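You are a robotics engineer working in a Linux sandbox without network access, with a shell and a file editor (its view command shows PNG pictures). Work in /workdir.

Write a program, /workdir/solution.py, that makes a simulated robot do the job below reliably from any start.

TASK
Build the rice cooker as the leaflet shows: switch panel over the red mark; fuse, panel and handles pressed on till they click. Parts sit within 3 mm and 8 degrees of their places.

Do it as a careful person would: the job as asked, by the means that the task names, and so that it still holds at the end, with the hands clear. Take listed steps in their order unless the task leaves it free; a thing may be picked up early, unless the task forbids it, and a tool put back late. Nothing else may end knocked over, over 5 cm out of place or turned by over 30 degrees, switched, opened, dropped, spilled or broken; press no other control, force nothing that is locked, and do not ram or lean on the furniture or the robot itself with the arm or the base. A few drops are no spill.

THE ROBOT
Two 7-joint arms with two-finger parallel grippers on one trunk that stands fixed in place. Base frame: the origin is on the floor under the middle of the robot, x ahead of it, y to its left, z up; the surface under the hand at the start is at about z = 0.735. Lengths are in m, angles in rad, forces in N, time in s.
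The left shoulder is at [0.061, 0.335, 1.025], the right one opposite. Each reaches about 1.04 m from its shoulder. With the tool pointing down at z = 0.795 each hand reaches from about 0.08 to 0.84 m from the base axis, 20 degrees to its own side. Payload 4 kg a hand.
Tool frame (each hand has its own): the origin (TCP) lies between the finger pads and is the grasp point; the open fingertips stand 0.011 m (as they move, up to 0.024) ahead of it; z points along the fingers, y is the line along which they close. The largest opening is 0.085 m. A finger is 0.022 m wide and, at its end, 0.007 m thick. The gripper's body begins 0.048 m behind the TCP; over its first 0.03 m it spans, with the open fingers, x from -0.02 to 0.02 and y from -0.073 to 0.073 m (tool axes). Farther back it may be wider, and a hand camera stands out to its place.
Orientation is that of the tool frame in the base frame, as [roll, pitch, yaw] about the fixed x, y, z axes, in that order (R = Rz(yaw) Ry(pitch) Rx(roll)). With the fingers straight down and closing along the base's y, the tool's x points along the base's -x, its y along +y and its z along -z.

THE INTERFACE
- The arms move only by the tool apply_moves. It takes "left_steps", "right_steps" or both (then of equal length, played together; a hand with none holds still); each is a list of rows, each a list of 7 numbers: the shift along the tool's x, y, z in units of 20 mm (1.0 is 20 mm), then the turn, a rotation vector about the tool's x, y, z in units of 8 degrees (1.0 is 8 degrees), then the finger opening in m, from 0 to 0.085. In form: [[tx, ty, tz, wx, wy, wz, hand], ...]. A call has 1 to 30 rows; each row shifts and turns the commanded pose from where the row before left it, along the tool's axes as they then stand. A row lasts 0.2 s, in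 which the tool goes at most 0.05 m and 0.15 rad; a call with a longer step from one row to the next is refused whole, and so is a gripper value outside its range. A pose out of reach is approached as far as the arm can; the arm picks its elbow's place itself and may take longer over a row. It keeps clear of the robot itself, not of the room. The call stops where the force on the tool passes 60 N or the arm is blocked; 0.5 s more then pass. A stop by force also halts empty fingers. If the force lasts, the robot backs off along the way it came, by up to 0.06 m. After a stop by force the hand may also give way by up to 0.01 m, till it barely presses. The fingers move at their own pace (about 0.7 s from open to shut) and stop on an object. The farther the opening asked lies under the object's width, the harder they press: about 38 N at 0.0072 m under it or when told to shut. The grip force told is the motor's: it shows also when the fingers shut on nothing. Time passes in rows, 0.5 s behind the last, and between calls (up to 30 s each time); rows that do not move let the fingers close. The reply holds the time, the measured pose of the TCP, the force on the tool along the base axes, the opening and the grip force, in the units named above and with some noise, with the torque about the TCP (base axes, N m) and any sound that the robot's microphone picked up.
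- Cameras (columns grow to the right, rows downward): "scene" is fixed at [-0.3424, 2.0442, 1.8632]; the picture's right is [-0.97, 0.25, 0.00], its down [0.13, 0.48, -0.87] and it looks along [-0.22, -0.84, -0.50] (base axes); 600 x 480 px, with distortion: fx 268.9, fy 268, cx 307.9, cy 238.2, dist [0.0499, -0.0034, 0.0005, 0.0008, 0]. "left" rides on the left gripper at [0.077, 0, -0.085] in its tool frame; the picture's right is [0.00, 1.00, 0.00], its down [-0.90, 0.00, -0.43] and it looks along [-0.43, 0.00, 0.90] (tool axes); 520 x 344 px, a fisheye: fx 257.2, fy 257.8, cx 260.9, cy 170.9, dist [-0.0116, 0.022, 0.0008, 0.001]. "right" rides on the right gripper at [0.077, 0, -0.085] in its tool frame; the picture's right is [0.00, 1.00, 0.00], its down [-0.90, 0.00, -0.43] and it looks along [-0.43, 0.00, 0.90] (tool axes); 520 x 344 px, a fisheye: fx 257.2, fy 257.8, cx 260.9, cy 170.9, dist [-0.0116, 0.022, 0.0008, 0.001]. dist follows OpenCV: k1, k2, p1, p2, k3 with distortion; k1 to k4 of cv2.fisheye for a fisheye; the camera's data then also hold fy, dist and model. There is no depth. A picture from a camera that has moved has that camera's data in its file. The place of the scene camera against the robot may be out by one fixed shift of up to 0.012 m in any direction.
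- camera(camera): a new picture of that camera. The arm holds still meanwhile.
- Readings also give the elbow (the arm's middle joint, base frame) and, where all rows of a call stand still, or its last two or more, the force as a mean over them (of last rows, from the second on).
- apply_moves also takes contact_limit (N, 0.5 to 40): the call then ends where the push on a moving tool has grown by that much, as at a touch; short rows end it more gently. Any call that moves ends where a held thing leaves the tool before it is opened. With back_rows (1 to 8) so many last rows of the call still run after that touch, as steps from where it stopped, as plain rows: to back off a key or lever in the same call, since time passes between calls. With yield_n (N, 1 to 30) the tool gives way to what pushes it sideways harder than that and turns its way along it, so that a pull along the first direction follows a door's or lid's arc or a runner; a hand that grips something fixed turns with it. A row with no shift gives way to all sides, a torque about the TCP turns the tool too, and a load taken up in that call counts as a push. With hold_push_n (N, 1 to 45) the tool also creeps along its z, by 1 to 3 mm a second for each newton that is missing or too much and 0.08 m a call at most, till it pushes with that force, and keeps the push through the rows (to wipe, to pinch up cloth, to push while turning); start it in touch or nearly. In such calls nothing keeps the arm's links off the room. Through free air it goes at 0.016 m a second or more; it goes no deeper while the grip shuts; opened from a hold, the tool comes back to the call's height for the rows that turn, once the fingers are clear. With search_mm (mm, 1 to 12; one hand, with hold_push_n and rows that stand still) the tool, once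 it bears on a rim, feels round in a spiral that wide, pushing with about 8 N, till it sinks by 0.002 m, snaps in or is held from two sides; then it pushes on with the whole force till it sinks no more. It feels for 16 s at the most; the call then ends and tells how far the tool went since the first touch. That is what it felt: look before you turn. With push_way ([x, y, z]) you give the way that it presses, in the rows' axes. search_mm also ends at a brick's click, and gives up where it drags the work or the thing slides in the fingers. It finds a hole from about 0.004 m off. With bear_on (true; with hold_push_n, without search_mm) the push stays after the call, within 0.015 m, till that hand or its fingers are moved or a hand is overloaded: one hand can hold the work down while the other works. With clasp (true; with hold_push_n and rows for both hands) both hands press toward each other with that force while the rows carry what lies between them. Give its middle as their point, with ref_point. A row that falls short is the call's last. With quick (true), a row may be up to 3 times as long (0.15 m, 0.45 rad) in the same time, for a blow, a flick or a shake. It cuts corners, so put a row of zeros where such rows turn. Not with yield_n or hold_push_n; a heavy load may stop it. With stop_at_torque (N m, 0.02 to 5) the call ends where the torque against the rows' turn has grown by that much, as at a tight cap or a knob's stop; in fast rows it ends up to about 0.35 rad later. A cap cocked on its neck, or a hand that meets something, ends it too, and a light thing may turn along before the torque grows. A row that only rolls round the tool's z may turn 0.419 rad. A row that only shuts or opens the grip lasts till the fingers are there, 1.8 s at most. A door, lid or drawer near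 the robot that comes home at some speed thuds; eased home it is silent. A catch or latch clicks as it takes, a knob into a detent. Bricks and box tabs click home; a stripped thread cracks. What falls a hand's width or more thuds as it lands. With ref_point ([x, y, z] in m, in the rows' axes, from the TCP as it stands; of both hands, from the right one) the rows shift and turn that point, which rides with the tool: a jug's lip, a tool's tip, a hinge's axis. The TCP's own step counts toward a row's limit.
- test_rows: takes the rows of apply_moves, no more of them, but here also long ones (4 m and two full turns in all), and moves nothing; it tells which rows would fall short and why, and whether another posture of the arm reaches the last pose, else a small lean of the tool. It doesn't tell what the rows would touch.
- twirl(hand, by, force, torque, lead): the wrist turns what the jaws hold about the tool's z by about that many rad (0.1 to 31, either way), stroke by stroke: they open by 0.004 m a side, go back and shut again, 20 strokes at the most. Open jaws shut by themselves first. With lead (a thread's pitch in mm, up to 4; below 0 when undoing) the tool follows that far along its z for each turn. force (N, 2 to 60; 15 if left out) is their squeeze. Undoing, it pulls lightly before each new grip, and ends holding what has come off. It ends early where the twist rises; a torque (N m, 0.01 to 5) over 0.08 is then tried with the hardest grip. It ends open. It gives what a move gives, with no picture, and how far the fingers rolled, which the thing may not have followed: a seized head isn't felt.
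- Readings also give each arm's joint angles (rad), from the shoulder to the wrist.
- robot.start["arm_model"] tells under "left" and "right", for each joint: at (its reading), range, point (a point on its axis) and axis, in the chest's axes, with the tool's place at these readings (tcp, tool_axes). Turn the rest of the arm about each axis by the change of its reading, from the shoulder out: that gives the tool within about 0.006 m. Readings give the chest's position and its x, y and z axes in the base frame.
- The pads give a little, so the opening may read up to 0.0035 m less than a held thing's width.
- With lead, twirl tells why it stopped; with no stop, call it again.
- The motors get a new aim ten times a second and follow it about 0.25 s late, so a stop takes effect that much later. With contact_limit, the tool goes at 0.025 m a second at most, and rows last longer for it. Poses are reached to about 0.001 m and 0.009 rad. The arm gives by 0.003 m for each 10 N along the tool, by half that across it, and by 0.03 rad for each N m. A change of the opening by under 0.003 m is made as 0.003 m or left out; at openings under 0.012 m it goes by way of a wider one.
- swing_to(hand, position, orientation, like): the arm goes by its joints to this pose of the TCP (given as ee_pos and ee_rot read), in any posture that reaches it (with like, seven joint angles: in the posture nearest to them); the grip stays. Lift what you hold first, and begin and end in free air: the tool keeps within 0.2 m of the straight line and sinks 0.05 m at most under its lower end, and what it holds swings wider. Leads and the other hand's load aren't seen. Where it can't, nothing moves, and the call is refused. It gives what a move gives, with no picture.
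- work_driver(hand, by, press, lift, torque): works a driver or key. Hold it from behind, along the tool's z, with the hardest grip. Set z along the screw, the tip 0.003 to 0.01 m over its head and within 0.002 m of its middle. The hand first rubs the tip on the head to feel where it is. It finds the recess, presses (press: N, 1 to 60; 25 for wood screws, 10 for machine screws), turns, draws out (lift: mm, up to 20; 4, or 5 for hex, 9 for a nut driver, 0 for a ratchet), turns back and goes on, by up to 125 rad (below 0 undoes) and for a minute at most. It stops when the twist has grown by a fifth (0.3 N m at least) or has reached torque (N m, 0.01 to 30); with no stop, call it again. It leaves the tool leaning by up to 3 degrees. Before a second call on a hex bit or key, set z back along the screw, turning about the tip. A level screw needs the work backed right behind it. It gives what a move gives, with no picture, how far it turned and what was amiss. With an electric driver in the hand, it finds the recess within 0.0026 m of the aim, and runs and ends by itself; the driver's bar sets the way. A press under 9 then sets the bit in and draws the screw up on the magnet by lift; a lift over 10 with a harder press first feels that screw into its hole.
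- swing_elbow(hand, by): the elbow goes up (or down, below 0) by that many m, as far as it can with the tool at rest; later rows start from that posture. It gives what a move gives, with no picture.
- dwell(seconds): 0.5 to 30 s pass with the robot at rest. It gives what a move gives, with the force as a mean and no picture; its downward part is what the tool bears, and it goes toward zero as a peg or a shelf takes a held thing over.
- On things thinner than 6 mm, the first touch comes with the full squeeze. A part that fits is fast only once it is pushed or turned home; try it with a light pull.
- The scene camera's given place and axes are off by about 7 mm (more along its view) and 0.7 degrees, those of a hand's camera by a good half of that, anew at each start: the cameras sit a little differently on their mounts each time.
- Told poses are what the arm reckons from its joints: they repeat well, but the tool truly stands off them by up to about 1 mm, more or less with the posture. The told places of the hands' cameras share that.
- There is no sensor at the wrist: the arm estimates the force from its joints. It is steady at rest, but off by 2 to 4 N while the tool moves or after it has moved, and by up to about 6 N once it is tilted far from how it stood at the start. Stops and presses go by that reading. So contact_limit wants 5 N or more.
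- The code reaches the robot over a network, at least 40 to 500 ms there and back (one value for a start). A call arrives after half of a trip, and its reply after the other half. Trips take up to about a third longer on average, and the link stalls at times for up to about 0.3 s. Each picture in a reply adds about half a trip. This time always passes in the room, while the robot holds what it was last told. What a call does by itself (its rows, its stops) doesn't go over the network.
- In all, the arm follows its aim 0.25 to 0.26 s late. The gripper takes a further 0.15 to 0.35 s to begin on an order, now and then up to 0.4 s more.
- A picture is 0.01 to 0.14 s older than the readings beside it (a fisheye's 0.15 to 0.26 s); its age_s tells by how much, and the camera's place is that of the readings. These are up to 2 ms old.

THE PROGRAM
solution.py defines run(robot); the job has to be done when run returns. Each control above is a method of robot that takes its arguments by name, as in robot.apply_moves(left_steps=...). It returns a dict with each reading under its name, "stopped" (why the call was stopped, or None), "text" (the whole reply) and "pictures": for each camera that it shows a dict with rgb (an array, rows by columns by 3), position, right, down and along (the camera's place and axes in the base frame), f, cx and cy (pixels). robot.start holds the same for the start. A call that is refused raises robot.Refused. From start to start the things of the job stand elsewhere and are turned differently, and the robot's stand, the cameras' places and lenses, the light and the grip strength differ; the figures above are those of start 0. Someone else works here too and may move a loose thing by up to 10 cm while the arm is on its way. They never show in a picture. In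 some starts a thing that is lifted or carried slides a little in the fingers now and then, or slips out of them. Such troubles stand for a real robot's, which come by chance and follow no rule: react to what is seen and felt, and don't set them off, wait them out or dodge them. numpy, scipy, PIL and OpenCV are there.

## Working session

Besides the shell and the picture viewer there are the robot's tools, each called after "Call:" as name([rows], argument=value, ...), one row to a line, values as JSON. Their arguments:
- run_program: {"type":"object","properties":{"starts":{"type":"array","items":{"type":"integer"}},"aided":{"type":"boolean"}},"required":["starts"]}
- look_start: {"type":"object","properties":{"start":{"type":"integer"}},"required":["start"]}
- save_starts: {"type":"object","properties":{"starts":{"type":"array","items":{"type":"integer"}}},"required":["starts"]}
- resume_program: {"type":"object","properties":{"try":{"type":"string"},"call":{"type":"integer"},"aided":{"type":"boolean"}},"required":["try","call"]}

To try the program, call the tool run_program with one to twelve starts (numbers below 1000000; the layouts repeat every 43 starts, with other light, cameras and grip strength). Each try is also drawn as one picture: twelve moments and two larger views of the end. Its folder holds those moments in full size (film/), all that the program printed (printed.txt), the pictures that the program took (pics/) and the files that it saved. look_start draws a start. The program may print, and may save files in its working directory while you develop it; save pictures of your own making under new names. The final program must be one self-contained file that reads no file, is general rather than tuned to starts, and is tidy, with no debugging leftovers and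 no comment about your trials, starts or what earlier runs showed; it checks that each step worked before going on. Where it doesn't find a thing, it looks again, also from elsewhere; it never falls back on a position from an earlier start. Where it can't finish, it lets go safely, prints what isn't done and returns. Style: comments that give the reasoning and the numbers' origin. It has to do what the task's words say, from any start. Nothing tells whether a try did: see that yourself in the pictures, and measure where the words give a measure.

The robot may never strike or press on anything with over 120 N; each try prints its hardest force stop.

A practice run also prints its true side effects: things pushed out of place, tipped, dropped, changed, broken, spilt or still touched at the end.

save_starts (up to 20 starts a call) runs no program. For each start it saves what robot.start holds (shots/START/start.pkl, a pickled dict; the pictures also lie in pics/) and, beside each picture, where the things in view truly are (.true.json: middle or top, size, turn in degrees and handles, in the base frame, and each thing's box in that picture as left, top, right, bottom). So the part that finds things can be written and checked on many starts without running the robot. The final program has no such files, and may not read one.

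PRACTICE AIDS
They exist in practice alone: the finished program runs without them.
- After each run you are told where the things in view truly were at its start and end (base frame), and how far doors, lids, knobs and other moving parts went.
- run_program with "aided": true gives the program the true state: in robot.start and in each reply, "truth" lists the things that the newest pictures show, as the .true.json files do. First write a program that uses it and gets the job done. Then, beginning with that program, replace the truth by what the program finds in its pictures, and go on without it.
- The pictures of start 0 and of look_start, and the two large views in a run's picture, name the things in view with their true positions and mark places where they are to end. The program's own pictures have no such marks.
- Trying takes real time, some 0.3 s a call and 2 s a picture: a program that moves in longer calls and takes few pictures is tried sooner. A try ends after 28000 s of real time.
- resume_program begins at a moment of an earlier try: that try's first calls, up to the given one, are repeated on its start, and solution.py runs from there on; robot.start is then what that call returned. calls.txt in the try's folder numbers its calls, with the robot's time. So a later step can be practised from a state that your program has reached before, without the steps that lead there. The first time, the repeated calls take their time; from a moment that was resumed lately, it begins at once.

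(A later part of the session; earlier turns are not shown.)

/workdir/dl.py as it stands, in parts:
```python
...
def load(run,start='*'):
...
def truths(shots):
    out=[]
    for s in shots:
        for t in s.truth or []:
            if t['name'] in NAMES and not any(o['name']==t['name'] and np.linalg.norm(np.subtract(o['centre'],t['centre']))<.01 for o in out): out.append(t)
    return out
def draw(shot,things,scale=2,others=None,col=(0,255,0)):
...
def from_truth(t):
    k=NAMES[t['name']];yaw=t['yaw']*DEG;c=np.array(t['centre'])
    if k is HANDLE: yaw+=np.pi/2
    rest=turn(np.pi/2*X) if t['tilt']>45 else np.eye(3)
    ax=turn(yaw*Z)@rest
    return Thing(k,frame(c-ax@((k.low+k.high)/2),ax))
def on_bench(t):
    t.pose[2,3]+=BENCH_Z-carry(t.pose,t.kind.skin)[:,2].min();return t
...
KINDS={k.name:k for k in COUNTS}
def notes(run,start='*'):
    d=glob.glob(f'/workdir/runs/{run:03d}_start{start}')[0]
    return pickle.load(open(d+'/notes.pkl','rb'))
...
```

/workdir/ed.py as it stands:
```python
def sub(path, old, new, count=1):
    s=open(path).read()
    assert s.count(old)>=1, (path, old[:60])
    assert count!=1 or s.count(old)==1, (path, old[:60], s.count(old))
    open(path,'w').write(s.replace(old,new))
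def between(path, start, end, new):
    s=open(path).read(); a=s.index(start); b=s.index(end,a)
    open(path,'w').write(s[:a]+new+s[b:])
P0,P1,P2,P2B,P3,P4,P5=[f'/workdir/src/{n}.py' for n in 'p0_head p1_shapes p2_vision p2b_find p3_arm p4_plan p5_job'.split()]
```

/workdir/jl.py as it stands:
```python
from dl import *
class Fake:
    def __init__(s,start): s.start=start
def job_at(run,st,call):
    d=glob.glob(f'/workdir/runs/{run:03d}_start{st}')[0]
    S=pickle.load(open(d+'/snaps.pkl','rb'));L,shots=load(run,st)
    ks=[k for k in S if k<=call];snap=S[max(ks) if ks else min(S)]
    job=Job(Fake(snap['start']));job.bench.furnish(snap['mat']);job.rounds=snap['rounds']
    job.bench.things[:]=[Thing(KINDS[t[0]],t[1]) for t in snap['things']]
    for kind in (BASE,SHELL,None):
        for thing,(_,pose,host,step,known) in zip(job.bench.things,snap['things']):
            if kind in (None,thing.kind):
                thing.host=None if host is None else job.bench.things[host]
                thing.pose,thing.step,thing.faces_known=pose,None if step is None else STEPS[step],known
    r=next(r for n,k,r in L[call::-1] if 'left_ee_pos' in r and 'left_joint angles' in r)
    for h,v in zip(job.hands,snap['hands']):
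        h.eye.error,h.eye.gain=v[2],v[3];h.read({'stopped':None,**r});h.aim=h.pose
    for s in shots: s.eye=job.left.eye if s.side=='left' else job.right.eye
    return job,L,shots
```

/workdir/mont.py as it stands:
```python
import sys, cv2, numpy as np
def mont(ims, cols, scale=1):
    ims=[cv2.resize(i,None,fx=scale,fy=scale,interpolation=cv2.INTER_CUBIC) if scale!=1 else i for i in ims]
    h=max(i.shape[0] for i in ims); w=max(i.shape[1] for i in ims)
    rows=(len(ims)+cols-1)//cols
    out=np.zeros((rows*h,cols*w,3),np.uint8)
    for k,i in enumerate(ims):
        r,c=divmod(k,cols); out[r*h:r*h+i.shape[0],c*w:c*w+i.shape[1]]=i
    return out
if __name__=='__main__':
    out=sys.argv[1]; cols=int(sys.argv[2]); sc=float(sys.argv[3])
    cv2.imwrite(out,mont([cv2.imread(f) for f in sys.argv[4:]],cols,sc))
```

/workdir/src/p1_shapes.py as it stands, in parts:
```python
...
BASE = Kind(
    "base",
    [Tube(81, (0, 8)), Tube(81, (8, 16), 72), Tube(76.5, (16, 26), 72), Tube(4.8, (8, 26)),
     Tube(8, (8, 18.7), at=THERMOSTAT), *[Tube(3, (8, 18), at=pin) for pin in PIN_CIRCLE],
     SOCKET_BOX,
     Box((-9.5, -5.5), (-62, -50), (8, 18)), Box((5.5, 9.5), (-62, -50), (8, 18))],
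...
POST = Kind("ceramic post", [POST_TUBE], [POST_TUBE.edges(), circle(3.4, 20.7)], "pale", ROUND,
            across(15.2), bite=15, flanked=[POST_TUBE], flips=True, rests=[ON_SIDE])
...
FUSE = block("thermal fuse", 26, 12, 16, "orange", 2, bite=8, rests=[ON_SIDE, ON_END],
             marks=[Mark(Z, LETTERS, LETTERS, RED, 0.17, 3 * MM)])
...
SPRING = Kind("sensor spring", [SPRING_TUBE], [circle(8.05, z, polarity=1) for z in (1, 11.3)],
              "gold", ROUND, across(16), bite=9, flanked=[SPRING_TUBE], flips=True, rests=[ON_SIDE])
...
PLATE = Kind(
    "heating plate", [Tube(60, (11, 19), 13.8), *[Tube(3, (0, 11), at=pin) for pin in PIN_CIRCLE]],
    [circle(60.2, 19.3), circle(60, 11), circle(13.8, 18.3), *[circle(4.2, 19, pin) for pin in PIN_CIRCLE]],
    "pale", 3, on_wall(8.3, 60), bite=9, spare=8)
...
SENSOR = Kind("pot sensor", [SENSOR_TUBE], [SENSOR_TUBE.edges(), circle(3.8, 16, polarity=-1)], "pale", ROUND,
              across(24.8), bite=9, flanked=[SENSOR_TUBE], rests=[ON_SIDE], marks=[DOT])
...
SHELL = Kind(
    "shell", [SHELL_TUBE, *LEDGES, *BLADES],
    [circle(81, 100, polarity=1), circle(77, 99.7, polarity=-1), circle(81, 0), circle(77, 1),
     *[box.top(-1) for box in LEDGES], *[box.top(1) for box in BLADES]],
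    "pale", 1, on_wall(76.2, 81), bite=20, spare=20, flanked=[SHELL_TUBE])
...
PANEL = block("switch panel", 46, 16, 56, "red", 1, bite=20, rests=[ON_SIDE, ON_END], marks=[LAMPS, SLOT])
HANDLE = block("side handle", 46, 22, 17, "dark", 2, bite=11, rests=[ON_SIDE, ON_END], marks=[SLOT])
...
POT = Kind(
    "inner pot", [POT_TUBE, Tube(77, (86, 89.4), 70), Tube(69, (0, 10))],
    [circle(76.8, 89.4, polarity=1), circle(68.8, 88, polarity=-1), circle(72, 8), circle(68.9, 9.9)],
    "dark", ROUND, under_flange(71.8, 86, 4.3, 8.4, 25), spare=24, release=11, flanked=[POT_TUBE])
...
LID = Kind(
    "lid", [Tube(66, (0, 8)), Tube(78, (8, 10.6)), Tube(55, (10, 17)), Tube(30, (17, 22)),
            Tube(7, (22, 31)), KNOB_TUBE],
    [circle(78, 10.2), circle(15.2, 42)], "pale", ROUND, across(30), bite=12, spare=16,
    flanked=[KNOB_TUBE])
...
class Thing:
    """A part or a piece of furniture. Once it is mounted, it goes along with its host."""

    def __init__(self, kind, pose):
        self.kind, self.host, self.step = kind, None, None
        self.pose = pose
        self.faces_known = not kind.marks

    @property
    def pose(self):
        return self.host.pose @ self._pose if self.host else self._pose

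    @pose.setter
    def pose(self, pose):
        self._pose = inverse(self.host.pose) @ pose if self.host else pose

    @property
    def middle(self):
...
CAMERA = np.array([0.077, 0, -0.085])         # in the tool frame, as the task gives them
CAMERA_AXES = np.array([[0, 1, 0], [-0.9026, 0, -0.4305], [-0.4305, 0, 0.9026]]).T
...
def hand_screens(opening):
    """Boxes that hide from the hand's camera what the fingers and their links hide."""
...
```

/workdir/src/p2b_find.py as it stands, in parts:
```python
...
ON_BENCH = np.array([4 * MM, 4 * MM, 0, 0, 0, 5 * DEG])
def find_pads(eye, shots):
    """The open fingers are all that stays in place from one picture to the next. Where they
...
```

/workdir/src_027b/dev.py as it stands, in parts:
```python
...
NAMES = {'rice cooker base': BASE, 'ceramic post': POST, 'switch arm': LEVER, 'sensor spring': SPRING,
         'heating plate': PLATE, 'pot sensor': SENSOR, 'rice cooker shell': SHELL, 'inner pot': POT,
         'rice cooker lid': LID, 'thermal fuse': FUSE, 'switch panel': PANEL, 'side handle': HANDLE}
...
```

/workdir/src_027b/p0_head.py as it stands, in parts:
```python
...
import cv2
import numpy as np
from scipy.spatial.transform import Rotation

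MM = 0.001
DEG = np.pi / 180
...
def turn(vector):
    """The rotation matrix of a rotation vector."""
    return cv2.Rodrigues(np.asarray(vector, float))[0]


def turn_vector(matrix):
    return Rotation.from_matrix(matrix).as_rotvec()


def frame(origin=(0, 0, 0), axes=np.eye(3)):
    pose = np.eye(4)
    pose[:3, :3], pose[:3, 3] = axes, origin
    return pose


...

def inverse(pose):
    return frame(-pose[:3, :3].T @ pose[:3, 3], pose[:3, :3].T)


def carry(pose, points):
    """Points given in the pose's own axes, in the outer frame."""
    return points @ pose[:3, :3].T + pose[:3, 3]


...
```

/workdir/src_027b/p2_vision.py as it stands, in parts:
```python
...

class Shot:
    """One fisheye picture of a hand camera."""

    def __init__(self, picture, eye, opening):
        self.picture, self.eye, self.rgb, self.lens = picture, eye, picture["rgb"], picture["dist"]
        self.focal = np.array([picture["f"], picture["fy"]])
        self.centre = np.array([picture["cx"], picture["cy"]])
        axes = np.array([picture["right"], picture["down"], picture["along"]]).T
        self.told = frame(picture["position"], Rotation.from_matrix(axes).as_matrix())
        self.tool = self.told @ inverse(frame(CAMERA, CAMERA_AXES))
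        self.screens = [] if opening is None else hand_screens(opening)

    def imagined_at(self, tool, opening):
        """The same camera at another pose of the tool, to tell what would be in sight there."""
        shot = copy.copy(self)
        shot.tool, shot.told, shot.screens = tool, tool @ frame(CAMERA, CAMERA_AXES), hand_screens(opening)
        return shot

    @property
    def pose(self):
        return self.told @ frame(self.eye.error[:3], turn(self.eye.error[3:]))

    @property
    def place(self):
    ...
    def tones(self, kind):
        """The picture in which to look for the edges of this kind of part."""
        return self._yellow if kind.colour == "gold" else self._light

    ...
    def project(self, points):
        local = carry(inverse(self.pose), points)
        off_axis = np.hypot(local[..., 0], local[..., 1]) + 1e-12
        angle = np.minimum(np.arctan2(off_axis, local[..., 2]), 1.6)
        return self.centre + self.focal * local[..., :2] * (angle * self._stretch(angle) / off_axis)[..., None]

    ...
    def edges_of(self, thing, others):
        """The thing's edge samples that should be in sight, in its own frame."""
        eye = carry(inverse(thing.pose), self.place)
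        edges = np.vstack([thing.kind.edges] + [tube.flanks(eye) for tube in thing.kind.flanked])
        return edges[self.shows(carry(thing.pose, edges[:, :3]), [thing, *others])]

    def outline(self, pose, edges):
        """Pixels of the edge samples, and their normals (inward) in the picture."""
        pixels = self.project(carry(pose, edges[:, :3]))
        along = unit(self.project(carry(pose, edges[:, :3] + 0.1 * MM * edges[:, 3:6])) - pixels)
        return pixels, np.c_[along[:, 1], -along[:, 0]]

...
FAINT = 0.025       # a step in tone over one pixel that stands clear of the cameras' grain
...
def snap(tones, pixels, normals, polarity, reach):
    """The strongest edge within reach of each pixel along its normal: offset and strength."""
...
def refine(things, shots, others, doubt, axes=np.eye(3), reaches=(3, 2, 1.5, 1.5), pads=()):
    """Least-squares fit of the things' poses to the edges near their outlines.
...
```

View /workdir/v/a.png

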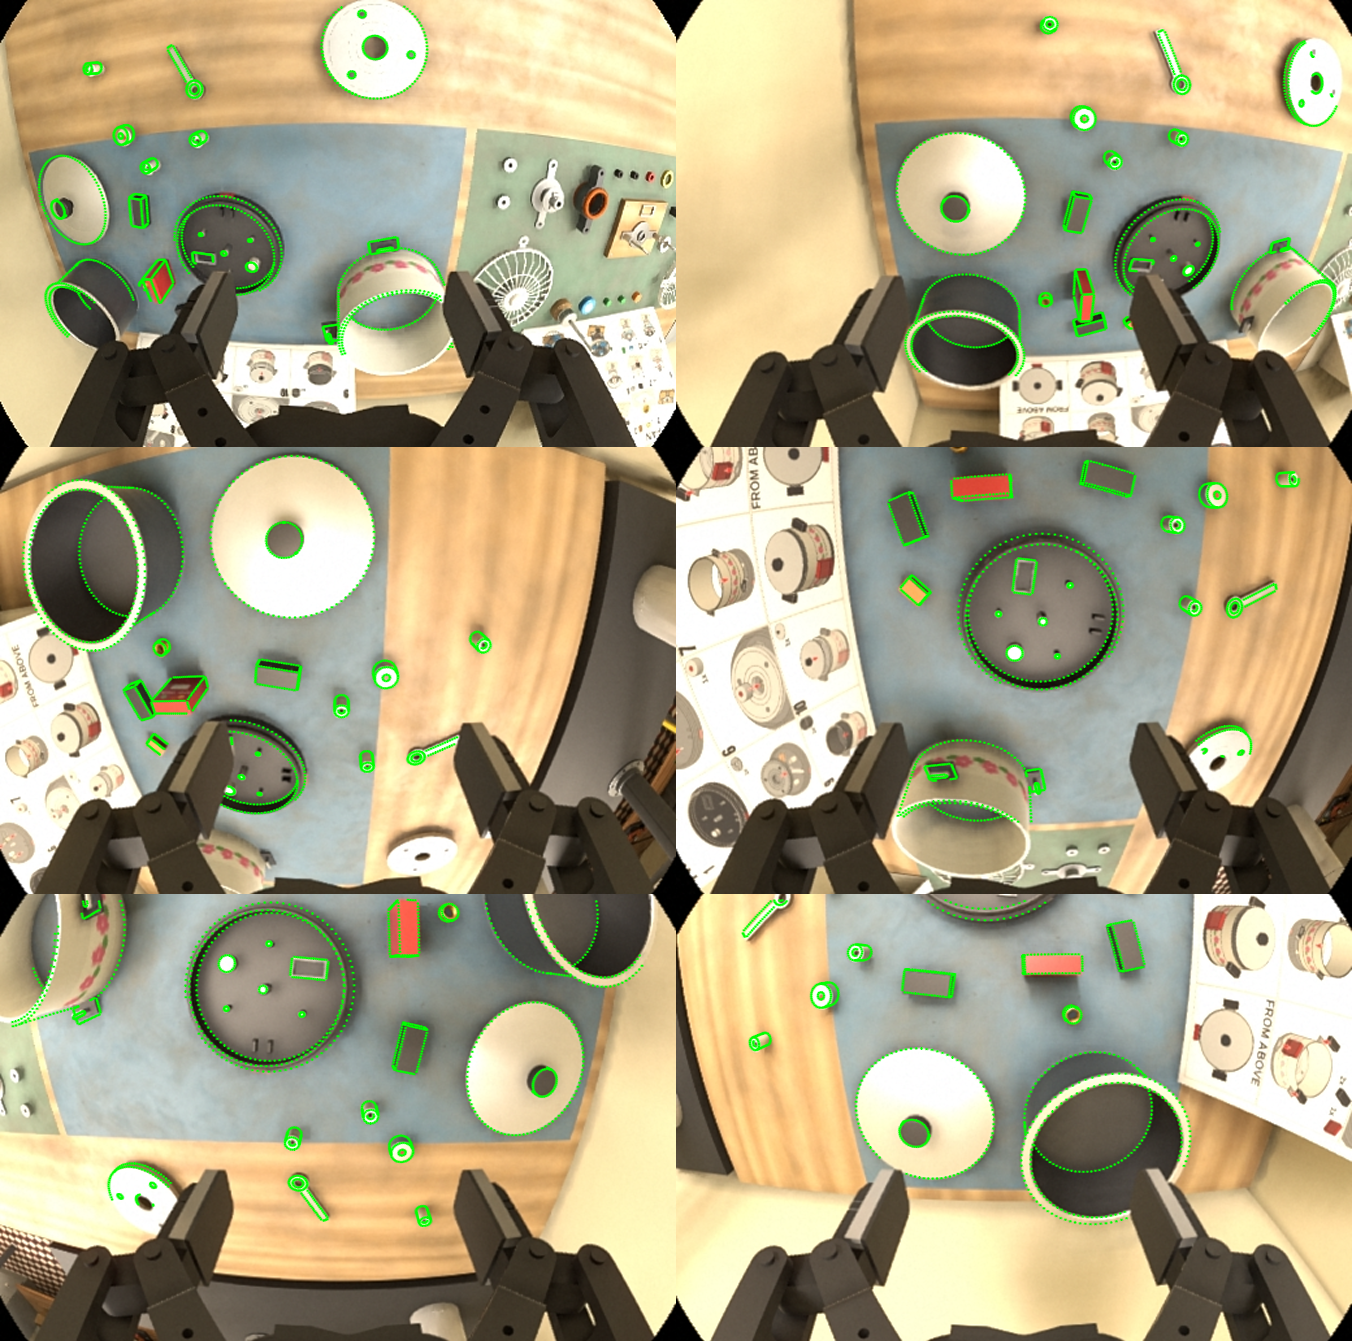

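```bash
cd /workdir && cat > t71.py <<'E'
from jl import *
job,L,shots=job_at(31,175,41)
ims=[draw(s,job.bench.things,1.3) for s in shots[6:10]]
cv2.imwrite('v/a.png',mont(ims,2))
for h in job.hands: h.eye.error=np.zeros(6)
S=shots[:10]
pads=[find_pads(h.eye,S) for h in job.hands]
for h,p in zip(job.hands,pads):
    print(h.side,h.eye.error[:3]/MM, refine([],[],[],ON_BENCH,pads=[p]),h.eye.error[:3]/MM,h.eye.error[3:]/DEG)
cv2.imwrite('v/b.png',mont([cv2.resize((255*(p.rgb[...,::-1]/255)**.6).astype(np.uint8),None,fx=1.3,fy=1.3) for p in pads],2))
E
python t71.py
```

```text
left [ -0.75   1.5  -10.  ] Fit(share=np.float64(1.0), count=112) [-1.5608  1.6248 -9.7582] [0.0456 0.5445 0.1312]
right [-1.5  1.5  0. ] Fit(share=np.float64(1.0), count=112) [-1.9747  0.7286  1.11  ] [-0.457   0.1361 -0.0713]
```

View /workdir/v/a.png

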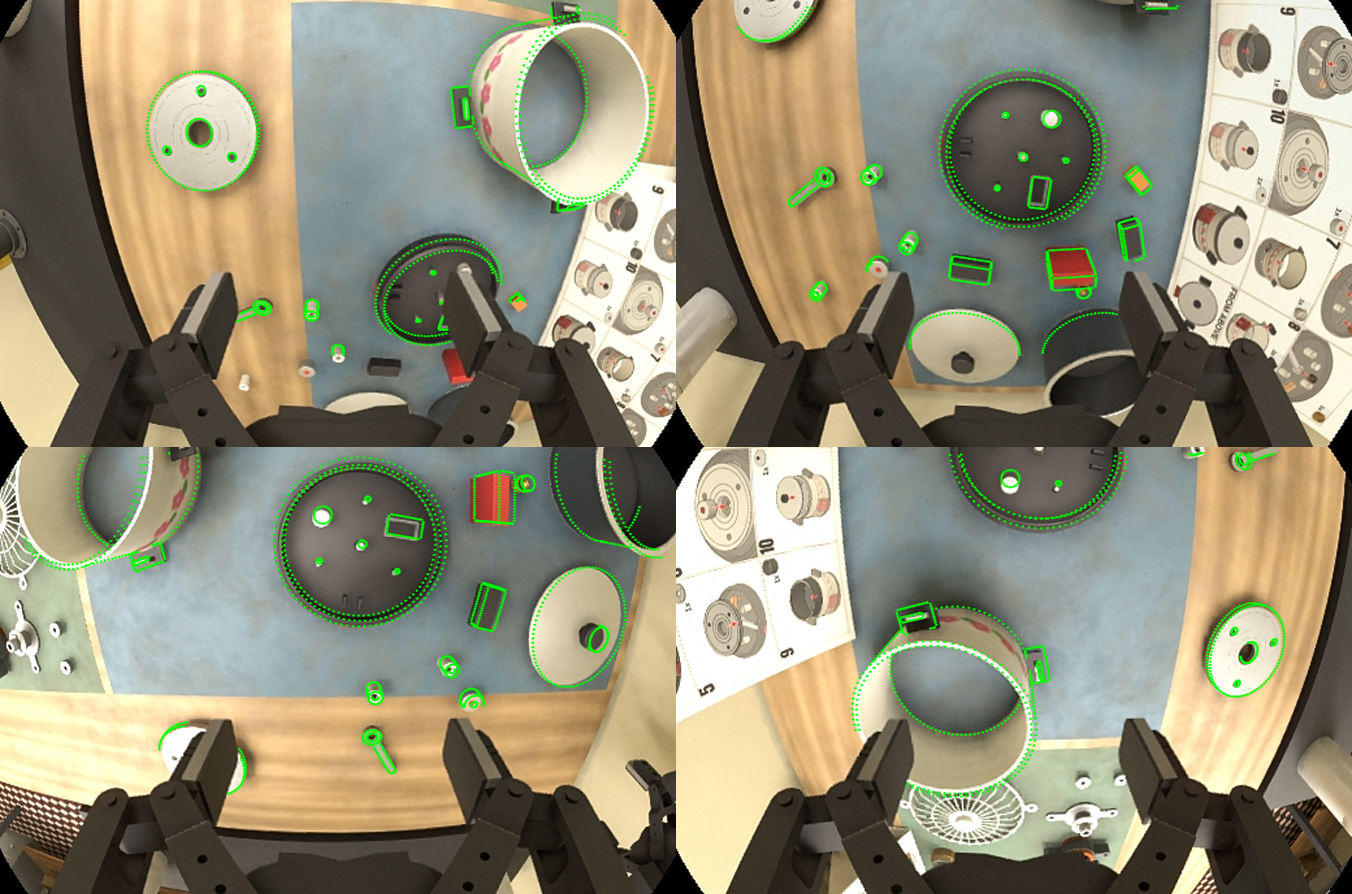

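```bash
cd /workdir && cat > t72.py <<'E'
from jl import *
from scipy.optimize import least_squares
run,st=int(sys.argv[1]),int(sys.argv[2])
job,L,shots=job_at(run,st,41)
for h in job.hands:
    S=[s for s in shots[:18] if s.eye is h.eye]
    p=S[0].picture
    print(h.side,{k:p[k] for k in ('f','fy','cx','cy','dist')},[round(s.picture.get('age_s',0),2) for s in S])
    print(' told in tool', [np.round((inverse(frame(r[h.side+'_ee_pos'],Rotation.from_euler('xyz',r[h.side+'_ee_rot']).as_matrix()))@S[0].told)[:3,3]/MM,1) for r in [L[0][2]]])
    T=[from_truth(t) for t in truths(shots[:18])]
    for t in T:
        if t.kind is SHELL: t.pose[:3,3]+=0
    T=[on_bench(t) for t in T if t.kind in (BASE,PLATE,LID,POT,HANDLE,PANEL,POST,SENSOR)]
    for free_f in (0,1):
        e0=h.eye.error.copy(); f0=S[0].focal.copy()
        x=np.r_[e0[:3]/MM,e0[3:]/DEG,0]
        def adopt(x):
            h.eye.error=np.r_[x[:3]*MM,x[3:6]*DEG]
            for s in S: s.focal=f0*(1+free_f*x[6]/100)
        for reach in (6,5,4,3,2,1.5):
            adopt(x);M=[]
            for s in S:
                for t in T:
                    e=s.edges_of(t,[o for o in T if o is not t])
                    if len(e):
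                        px,n=s.outline(t.pose,e);o,g=snap(s.tones(t.kind),px,n,e[:,6],reach)
                        k=g>FAINT
                        M.append((s,carry(t.pose,e[k,:3]),(px+o[:,None]*n)[k],n[k]))
            def res(x):
                adopt(x);return np.r_[np.concatenate([((s.project(P)-F)*n).sum(1) for s,P,F,n in M]),x[6]*1e-3]
            x=least_squares(res,x,loss='cauchy',f_scale=reach/3).x
        r=res(x);print(' ',free_f,np.round(x,2),np.mean(np.abs(r)<1.1).round(2),len(r))
        h.eye.error=e0
        for s in S: s.focal=f0
E
python t72.py 31 175
```

```text
Traceback (most recent call last):
  File "/workdir/t72.py", line 3, in <module>
    run,st=int(sys.argv[1]),int(sys.argv[2])
               ^^^
NameError: name 'sys' is not defined. Did you forget to import 'sys'?
```

```bash
cd /workdir && sed -i '1a import sys' t72.py && python t72.py 31 175
```

```text
left {'f': 257.2, 'fy': 257.8, 'cx': 260.9, 'cy': 170.9, 'dist': array([-0.0116,  0.022 ,  0.0008,  0.001 ])} [0.2, 0.2, 0.23, 0.2, 0.21, 0.23, 0.22, 0.2, 0.22]
 told in tool [array([ 73.6,   1.3, -78.6])]
  0 [  0.45   4.31 -18.85   0.19   0.23   0.29   0.  ] 0.81 7272
  1 [  0.54   4.99 -16.23   0.3    0.23   0.27  -0.49] 0.81 7226
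right {'f': 257.2, 'fy': 257.8, 'cx': 260.9, 'cy': 170.9, 'dist': array([-0.0116,  0.022 ,  0.0008,  0.001 ])} [0.17, 0.16, 0.16, 0.17, 0.18, 0.16, 0.16, 0.17, 0.15]
 told in tool [array([ 76.9,  -0.1, -84.1])]
  0 [-1.24  2.22 -0.26 -0.33  0.09 -0.18  0.  ] 0.89 9380
  1 [-1.26  2.22 -0.12 -0.33  0.09 -0.18 -0.03] 0.89 9371
```

```bash
cd /workdir && cat > t73.py <<'E'
from jl import *
import sys
for d in sorted(glob.glob('runs/031_*')+glob.glob('runs/027_*')):
    try: L=pickle.load(open(d+'/log.pkl','rb'))
    except Exception as e: continue
    out={'left':[],'right':[]};last=None
    for n,k,r in L[:120]:
        if 'left_ee_pos' in r: last=r
        for h in out:
            if h in r.get('pictures',{}):
                p=r['pictures'][h];axes=np.array([p["right"],p["down"],p["along"]]).T
                T=inverse(frame(last[h+'_ee_pos'],Rotation.from_euler('xyz',last[h+'_ee_rot']).as_matrix()))@frame(p['position'],axes)
                out[h].append(np.r_[(T[:3,3]-CAMERA)/MM,turn_vector(T[:3,:3]@CAMERA_AXES.T)/DEG])
    print(d[5:],*[f"{h[0]} {np.round(np.median(v,0),1)} sd{np.std(v,0)[:3].max():.1f}" for h,v in out.items()], L[0][2]['pictures']['left']['f'])
E
python t73.py
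```

```text
027_start138 l [ 0.8 -0.4  0.6  0.   0.   0. ] sd0.7 r [-0.1 -0.1  0.9  0.  -0.1  0. ] sd0.2 257.2
027_start139 l [ 1.2 -0.9  0.8  0.  -0.  -0. ] sd1.0 r [-0.1 -0.1  1.1 -0.   0.  -0. ] sd0.3 257.2
027_start141 l [-0.   0.2  0.9  0.   0.  -0.1] sd1.3 r [-0.1 -0.2  1.   0.  -0.1 -0.1] sd0.2 257.2
027_start142 l [-0.5 -0.3  0.8 -0.   0.  -0. ] sd1.2 r [-0.2 -0.1  1.   0.   0.   0. ] sd0.2 257.2
027_start143 l [-0.4 -0.1  0.8 -0.1 -0.1 -0. ] sd0.6 r [-0.2  0.   0.9  0.1 -0.   0. ] sd0.3 257.2
027_start144 l [-0.4  0.8  0.7  0.   0.  -0. ] sd0.9 r [ 0.   0.   0.8  0.   0.  -0. ] sd0.2 257.2
027_start145 l [ 0.1  0.8  0.6  0.  -0.   0. ] sd0.8 r [-0.1 -0.   0.8 -0.1  0.   0. ] sd0.4 257.2
027_start146 l [-0.7 -0.2  0.7 -0.   0.  -0. ] sd0.7 r [-0.3 -0.   0.7 -0.  -0.  -0. ] sd0.2 257.2
027_start147 l [ 0.7  0.3  0.5 -0.1  0.   0.1] sd0.6 r [-0.1 -0.   0.9  0.   0.   0.1] sd0.3 257.2
027_start148 l [-0.3  0.2  0.6 -0.1 -0.1 -0. ] sd0.9 r [-0.2 -0.1  1.   0.   0.  -0. ] sd0.4 257.2
027_start172 l [-0.4  0.7  0.7 -0.   0.  -0.1] sd0.6 r [-0.1  0.1  1.   0.  -0.  -0. ] sd0.3 257.2
027_start173 l [ 0.1 -0.6  1.  -0.  -0.  -0. ] sd0.8 r [-0.2 -0.   0.8  0.   0.  -0. ] sd0.3 257.2
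031_start141 l [-0.   0.   0.6 -0.1  0.  -0.1] sd1.1 r [-0.2 -0.2  1.   0.  -0.1 -0.1] sd0.3 257.2
031_start148 l [-0.1  0.2  0.6 -0.1  0.  -0. ] sd0.8 r [-0.2  0.   1.   0.1  0.  -0. ] sd0.4 257.2
031_start174 l [-0.7  0.7  0.8 -0.   0.   0.1] sd0.7 r [-0.1  0.1  0.9  0.1 -0.   0. ] sd0.3 257.2
031_start175 l [-1.6  0.5  6.5 -0.   0.  -0. ] sd1.0 r [ 0.1  0.1  1.   0.  -0.   0. ] sd0.4 257.2
031_start176 l [-0.2  0.5  1.  -0.1 -0.  -0. ] sd0.7 r [-1.4  0.1  3.2  0.1 -0.  -0. ] sd0.3 257.2
031_start177 l [ 0.4  0.8  0.7  0.  -0.   0. ] sd0.7 r [ 0.   0.1  0.8 -0.   0.   0. ] sd0.3 257.2
031_start178 l [ 0.5  1.   0.7  0.  -0.   0.1] sd0.9 r [-0.1  0.1  1.   0.   0.   0.1] sd0.4 257.2
031_start179 l [ 0.3 -0.6  0.6  0.   0.  -0. ] sd0.8 r [-0.1  0.   0.8 -0.  -0.   0. ] sd0.4 257.2
031_start180 l [-0.2  0.   0.9 -0.  -0.1  0. ] sd1.2 r [-0.2  0.1  0.9 -0.   0.   0.1] sd0.3 257.2
031_start181 l [ 1.2 -0.6  0.7  0.  -0.   0. ] sd1.0 r [-0.1 -0.1  1.  -0.   0.1  0. ] sd0.4 257.2
031_start182 l [-0.2 -1.3  0.8 -0.  -0.  -0.1] sd0.9 r [-0.2 -0.   1.   0.   0.  -0. ] sd0.3 257.2
031_start183 l [-1.2 -0.5  0.8  0.   0.  -0.1] sd0.8 r [-0.4  0.1  1.6 -0.  -0.  -0.1] sd0.3 257.2
```

```bash
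cd /workdir && cat > t73.py <<'E'
from jl import *
import sys
for d in sorted(glob.glob('runs/031_*')):
    try: L=pickle.load(open(d+'/log.pkl','rb'))
    except Exception as e: continue
    out={'left':[],'right':[]};last=None
    for n,k,r in L[:700]:
        if 'left_ee_pos' in r: last=r
        for h in out:
            if h in r.get('pictures',{}):
                p=r['pictures'][h]
                R=Rotation.from_euler('xyz',last[h+'_ee_rot']).as_matrix()
                out[h].append((R,np.array(p['position'])-last[h+'_ee_pos'],n=='camera' and 'left_ee_pos' in r))
    s=d[5:]
    for h,v in out.items():
        A=np.vstack([np.c_[R,np.eye(3)] for R,_,_ in v]);b=np.concatenate([x for _,x,_ in v])-np.concatenate([R@CAMERA for R,_,_ in v])
        x=np.linalg.lstsq(A,b,rcond=None)[0]/MM
        s+=f" {h[0]}{len(v)} c{np.round(x[:3],1)} w{np.round(x[3:],1)} sd{np.std(A@x-b/MM):.2f}"
    print(s)
print([k for k in L[3][2]], L[3][0]); print([(n,list(r)) for n,k,r in L if n=='camera'][0])
E
python t73.py
```

```text
031_start141 l29 c[-0.1  0.   0.8] w[-0.2  1.4 -0. ] sd0.26 r132 c[-0.2 -0.   0.2] w[ 0.1 -0.1 -0.9] sd0.24
031_start148 l26 c[-0.1 -0.   0.3] w[ 0.3 -1.2 -0.3] sd0.21 r148 c[-0.1 -0.   0.4] w[-0.1  0.1 -0.6] sd0.29
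031_start174 l33 c[-0.1 -0.1  0.4] w[ 0.8 -0.8 -0.3] sd0.22 r139 c[-0.2  0.   0.3] w[-0.1  0.  -0.6] sd0.25
031_start175 l102 c[-2.8 -0.   5.7] w[ 0.8  1.3 -0.7] sd0.26 r100 c[-0.1  0.1  0.6] w[-0.  -0.2 -0.5] sd0.29
031_start176 l22 c[-0.1 -0.   0.4] w[ 0.9 -0.4 -0.3] sd0.20 r117 c[-1.3 -0.   2.8] w[-0.1 -0.  -0.4] sd0.21
031_start177 l36 c[-0.1 -0.   0.3] w[ 0.9  0.5 -0.3] sd0.19 r128 c[-0.1  0.   0.4] w[-0.1 -0.1 -0.5] sd0.23
031_start178 l20 c[-0.3 -0.  -0.4] w[ 1.2  0.6 -1.1] sd0.22 r146 c[-0.2  0.   0.3] w[-0.1 -0.1 -0.6] sd0.28
031_start179 l17 c[-0.2 -0.1 -8.1] w[ 0.2  0.9 -8.8] sd0.24 r149 c[-0.2  0.   0.4] w[ 0.  -0.1 -0.5] sd0.23
031_start180 l36 c[-0.  -0.   1.6] w[ 0.2 -1.4  0.9] sd0.30 r122 c[-0.1 -0.   0.3] w[-0.1  0.1 -0.7] sd0.24
031_start181 l43 c[-0.1  0.   0.5] w[-0.5  1.4 -0.3] sd0.20 r116 c[-0.1  0.   0.3] w[ 0.2 -0.1 -0.7] sd0.25
031_start182 l47 c[-0.1 -0.1  0.5] w[-1.3  0.  -0.2] sd0.22 r116 c[-0.2 -0.   0.5] w[ 0.1  0.1 -0.6] sd0.21
031_start183 l31 c[-0.2 -0.  -0.4] w[-0.6 -1.1 -1. ] sd0.24 r130 c[-0.4 -0.   0.8] w[ 0.   0.2 -0.7] sd0.22
['stopped', 'text', 'time_s', 'left_ee_pos', 'left_ee_rot', 'left_ft_force', 'left_torque', 'left_opening', 'left_grip_force', 'left_joint angles', 'left_elbow', 'right_ee_pos', 'right_ee_rot', 'right_ft_force', 'right_torque', 'right_opening', 'right_grip_force', 'right_joint angles', 'right_elbow', 'right hand out of reach, approached as far as the arm can', 'chest position', 'chest axes', 'truth', 'pictures'] swing_elbow
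('camera', ['stopped', 'text', 'taken', 'truth', 'pictures'])
```

```bash
cd /workdir && cat > t74.py <<'E'
from jl import *
import sys
rows={'left':[],'right':[]}
for d in sorted(glob.glob('runs/031_*')+glob.glob('runs/027_*')):
    try: L=pickle.load(open(d+'/log.pkl','rb'));N=pickle.load(open(d+'/notes.pkl','rb'))
    except Exception as e: continue
    for n in N:
        call,tag,name,pose=n[:4]
        if tag!='load' or KINDS[name] not in (POST,SENSOR,SPRING,FUSE,HANDLE,PANEL): continue
        _,k,r=L[call];h=k['camera'];last=next(r for _,_,r in L[call::-1] if 'left_ee_pos' in r)
        T=frame(last[h+'_ee_pos'],Rotation.from_euler('xyz',last[h+'_ee_rot']).as_matrix())
        p=r['pictures'][h];w=np.array(p['position'])-carry(T,CAMERA)
        ts=[t for t in r['truth'] if NAMES.get(t['name']) is KINDS[name]]
        if not ts: continue
        c=min((np.array(t['centre']) for t in ts),key=lambda c:np.linalg.norm(c-T[:3,3]))
        y=T[:3,1]
        if np.linalg.norm(c-T[:3,3])<.05: rows[h].append(((c-T[:3,3])@y/MM,w@y/MM,y[0],y[1]))
for h,v in rows.items():
    v=np.array(v);print(h,len(v),'sd true-reading',v[:,0].std().round(2),'sd w',v[:,1].std().round(2),'sd true-told',(v[:,0]-v[:,1]).std().round(2),'fit',np.polyfit(v[:,1],v[:,0],1), np.linalg.lstsq(np.c_[v[:,1:],np.ones(len(v))],v[:,0],rcond=None)[0])
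E
python t74.py
```

```text
left 161 sd true-reading 0.43 sd w 0.83 sd true-told 1.01 fit [-0.1037  0.0422] [-0.1208  0.0459  0.1073  0.0077]
right 498 sd true-reading 0.44 sd w 0.2 sd true-told 0.46 fit [0.1943 0.0254] [0.182  0.0983 0.117  0.0492]
```

```bash
cd /workdir && cat > t75.py <<'E'
from jl import *
import sys
res={}
for d in sorted(glob.glob('runs/031_*')):
    L=pickle.load(open(d+'/log.pkl','rb'));S=pickle.load(open(d+'/snaps.pkl','rb'))
    print(d[5:],[np.round(v[2][:3]/MM,1) for v in S[min(S)]['hands']])
    out={'left':[],'right':[]};last=None
    for n,k,r in L[:700]:
        if 'left_ee_pos' in r: last=r;lk=k;ln=n
        for h in out:
            if h in r.get('pictures',{}) and n=='camera':
                p=r['pictures'][h]
                R=Rotation.from_euler('xyz',last[h+'_ee_rot']).as_matrix()
                rows=np.array(lk.get(h+'_steps',[[9]*7]))
                typ='other' if rows[0,0]==9 else 'rest' if np.abs(rows[-1,:6]).max()<.02 else 'slow' if np.abs(rows[-1,:6]).max()<.5 else 'fast'
                axes=np.array([p["right"],p["down"],p["along"]]).T
                out[h].append((R,np.array(p['position'])-last[h+'_ee_pos'],typ,turn_vector(axes@(R@CAMERA_AXES).T)/DEG))
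    for h,v in out.items():
        A=np.vstack([np.c_[x[0],np.eye(3)] for x in v]);b=np.concatenate([x[1] for x in v])
        w=np.repeat([1 if x[2]=='rest' else .05 for x in v],3)
        x=np.linalg.lstsq(A*w[:,None],b*w,rcond=None)[0]
        for e,y in zip(((b-A@x)/MM).reshape(-1,3),v): res.setdefault(y[2],[]).append(np.r_[e,y[3]])
for k,v in res.items():
    v=np.array(v);print(k,len(v),'mean',v.mean(0).round(2),'sd',v.std(0).round(2),'max',np.abs(v).max(0).round(1))
E
python t75.py
```

```text
031_start141 [array([ 3.1,  3. , -3. ]), array([ 2.1, -3. , -6.2])]
031_start148 [array([ 0.8,  1.1, -0.5]), array([0.7, 4.6, 1.9])]
031_start174 [array([ 1.6, -0.6,  0. ]), array([ 0.4,  2.2, -5.4])]
031_start175 [array([-1.3,  1.5, -9.7]), array([-1.9,  0.7,  1.1])]
031_start176 [array([-1.6,  2.5,  1.2]), array([ 2.4, -0.8, -9.8])]
031_start177 [array([ 2.4,  0.9, -3. ]), array([-0.9, -0.4,  2.5])]
031_start178 [array([ 0.4,  0.7, -9.2]), array([-0.4,  0.3, -1.3])]
031_start179 [array([-2.4,  1.9, -5.4]), array([-1.4, -1.1,  1.6])]
031_start180 [array([-0.3,  2.3, -0.8]), array([ 0.3, -2. ,  0.9])]
031_start181 [array([ 0.3, -2.5,  2.3]), array([-2.8, -3.4,  0. ])]
031_start182 [array([ 1.7,  2.5, -3.2]), array([-2.4,  3.1, -3.1])]
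031_start183 [array([-1.9,  3.3, -7.1]), array([ 0. , -1.6, -9.8])]
fast 789 mean [ 0.03 -0.   -0.01  0.02 -0.02  0.  ] sd [0.3  0.35 0.36 0.09 0.09 0.11] max [1.5 1.8 1.5 0.4 0.3 0.3]
rest 1157 mean [-0.    0.    0.    0.01 -0.02  0.01] sd [0.16 0.16 0.17 0.06 0.07 0.07] max [0.6 0.6 1.  0.3 0.2 0.2]
slow 5 mean [-0.14 -0.1   0.23  0.03 -0.03  0.06] sd [0.14 0.15 0.27 0.04 0.06 0.05] max [0.4 0.4 0.6 0.1 0.1 0.1]
other 10 mean [ 0.08 -0.05  0.04  0.01 -0.03 -0.02] sd [0.18 0.16 0.06 0.02 0.06 0.03] max [0.5 0.3 0.1 0.  0.1 0.1]
```

```bash
cd /workdir && cp -r src src_031 && cat ed.py && cat > e17.py <<'E'
from ed import *
sub(P0,'''def inverse(pose):
    return frame(-pose[:3, :3].T @ pose[:3, 3], pose[:3, :3].T)


''','')
sub(P0,'import numpy as np\n','import numpy as np\nfrom numpy.linalg import inv as inverse\n')
between(P2,'''class Shot:''','''    @property
    def place(self):''','''class Shot:
    """One fisheye picture of a hand camera. Its place is reckoned from the pose of the tool, not
    taken as told, so that what is seen and where the hand goes share the arm's own errors."""

    def __init__(self, picture, eye, tool, opening):
        self.picture, self.eye, self.tool = picture, eye, tool
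        self.rgb, self.lens = picture["rgb"], picture["dist"]
        self.focal = np.array([picture["f"], picture["fy"]])
        self.centre = np.array([picture["cx"], picture["cy"]])
        self.screens = [] if opening is None else hand_screens(opening)

    @property
    def pose(self):
        return self.tool @ MOUNT @ frame(self.eye.error[:3], turn(self.eye.error[3:]))

''')
E
grep -n "told\|CAMERA\|imagined_at\|Shot(" src/*.py lib.py dl.py jl.py see.py | cut -c1-170; cat lib.py | head
```

```text
def sub(path, old, new, count=1):
    s=open(path).read()
    assert s.count(old)>=1, (path, old[:60])
    assert count!=1 or s.count(old)==1, (path, old[:60], s.count(old))
    open(path,'w').write(s.replace(old,new))
def between(path, start, end, new):
    s=open(path).read(); a=s.index(start); b=s.index(end,a)
    open(path,'w').write(s[:a]+new+s[b:])
P0,P1,P2,P2B,P3,P4,P5=[f'/workdir/src/{n}.py' for n in 'p0_head p1_shapes p2_vision p2b_find p3_arm p4_plan p5_job'.split()]
src/p1_shapes.py:331:CAMERA = np.array([0.077, 0, -0.085])         # in the tool frame, as the task gives them
src/p1_shapes.py:332:CAMERA_AXES = np.array([[0, 1, 0], [-0.9026, 0, -0.4305], [-0.4305, 0, 0.9026]]).T
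src/p2_vision.py:24:        self.told = frame(picture["position"], Rotation.from_matrix(axes).as_matrix())
src/p2_vision.py:25:        self.tool = self.told @ inverse(frame(CAMERA, CAMERA_AXES))
src/p2_vision.py:28:    def imagined_at(self, tool, opening):
src/p2_vision.py:31:        shot.tool, shot.told, shot.screens = tool, tool @ frame(CAMERA, CAMERA_AXES), hand_screens(opening)
src/p2_vision.py:36:        return self.told @ frame(self.eye.error[:3], turn(self.eye.error[3:]))
src/p2b_find.py:190:    shot = Shot({**own[0].picture, "rgb": np.mean([shot.rgb for shot in own], axis=0)}, eye, None)
src/p2b_find.py:191:    pads, axes = Thing(PADS, shot.tool), shot.told[:3, :3]
src/p3_arm.py:112:        self.shot = Shot(start["pictures"][side], self.eye, OPEN)
src/p3_arm.py:196:        self.shot = Shot(self.robot.camera(camera=self.side)["pictures"][self.side], self.eye, self.opening)
src/p4_plan.py:191:        camera = carry(raised(pose @ grip.pose, HOVER), CAMERA)
src/p5_job.py:233:                tool = frame(thing.middle + distance * out - axes @ CAMERA, axes)
src/p5_job.py:235:                        and hand.shot.imagined_at(tool, OPEN).shows(points, self.around(thing)).mean() > 0.95
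dl.py:13:                s=Shot(r['pictures'][h],eyes[h],last[h+'_opening']);s.side=h;s.truth=r.get('truth');s.call=i;shots.append(s)
dl.py:47:        s=Shot(pic,eyes[cam],rd[cam+'_opening']);s.name=name;s.side=cam;s.truth=tr;out.append(s)
import os
for _p in ['p0_head','p1_shapes','p2_vision','p2b_find','p3_arm','p4_plan','p5_job']:
    _f=f'/workdir/src/{_p}.py'
    if os.path.exists(_f): exec(compile(open(_f).read(),_f,'exec'))
```

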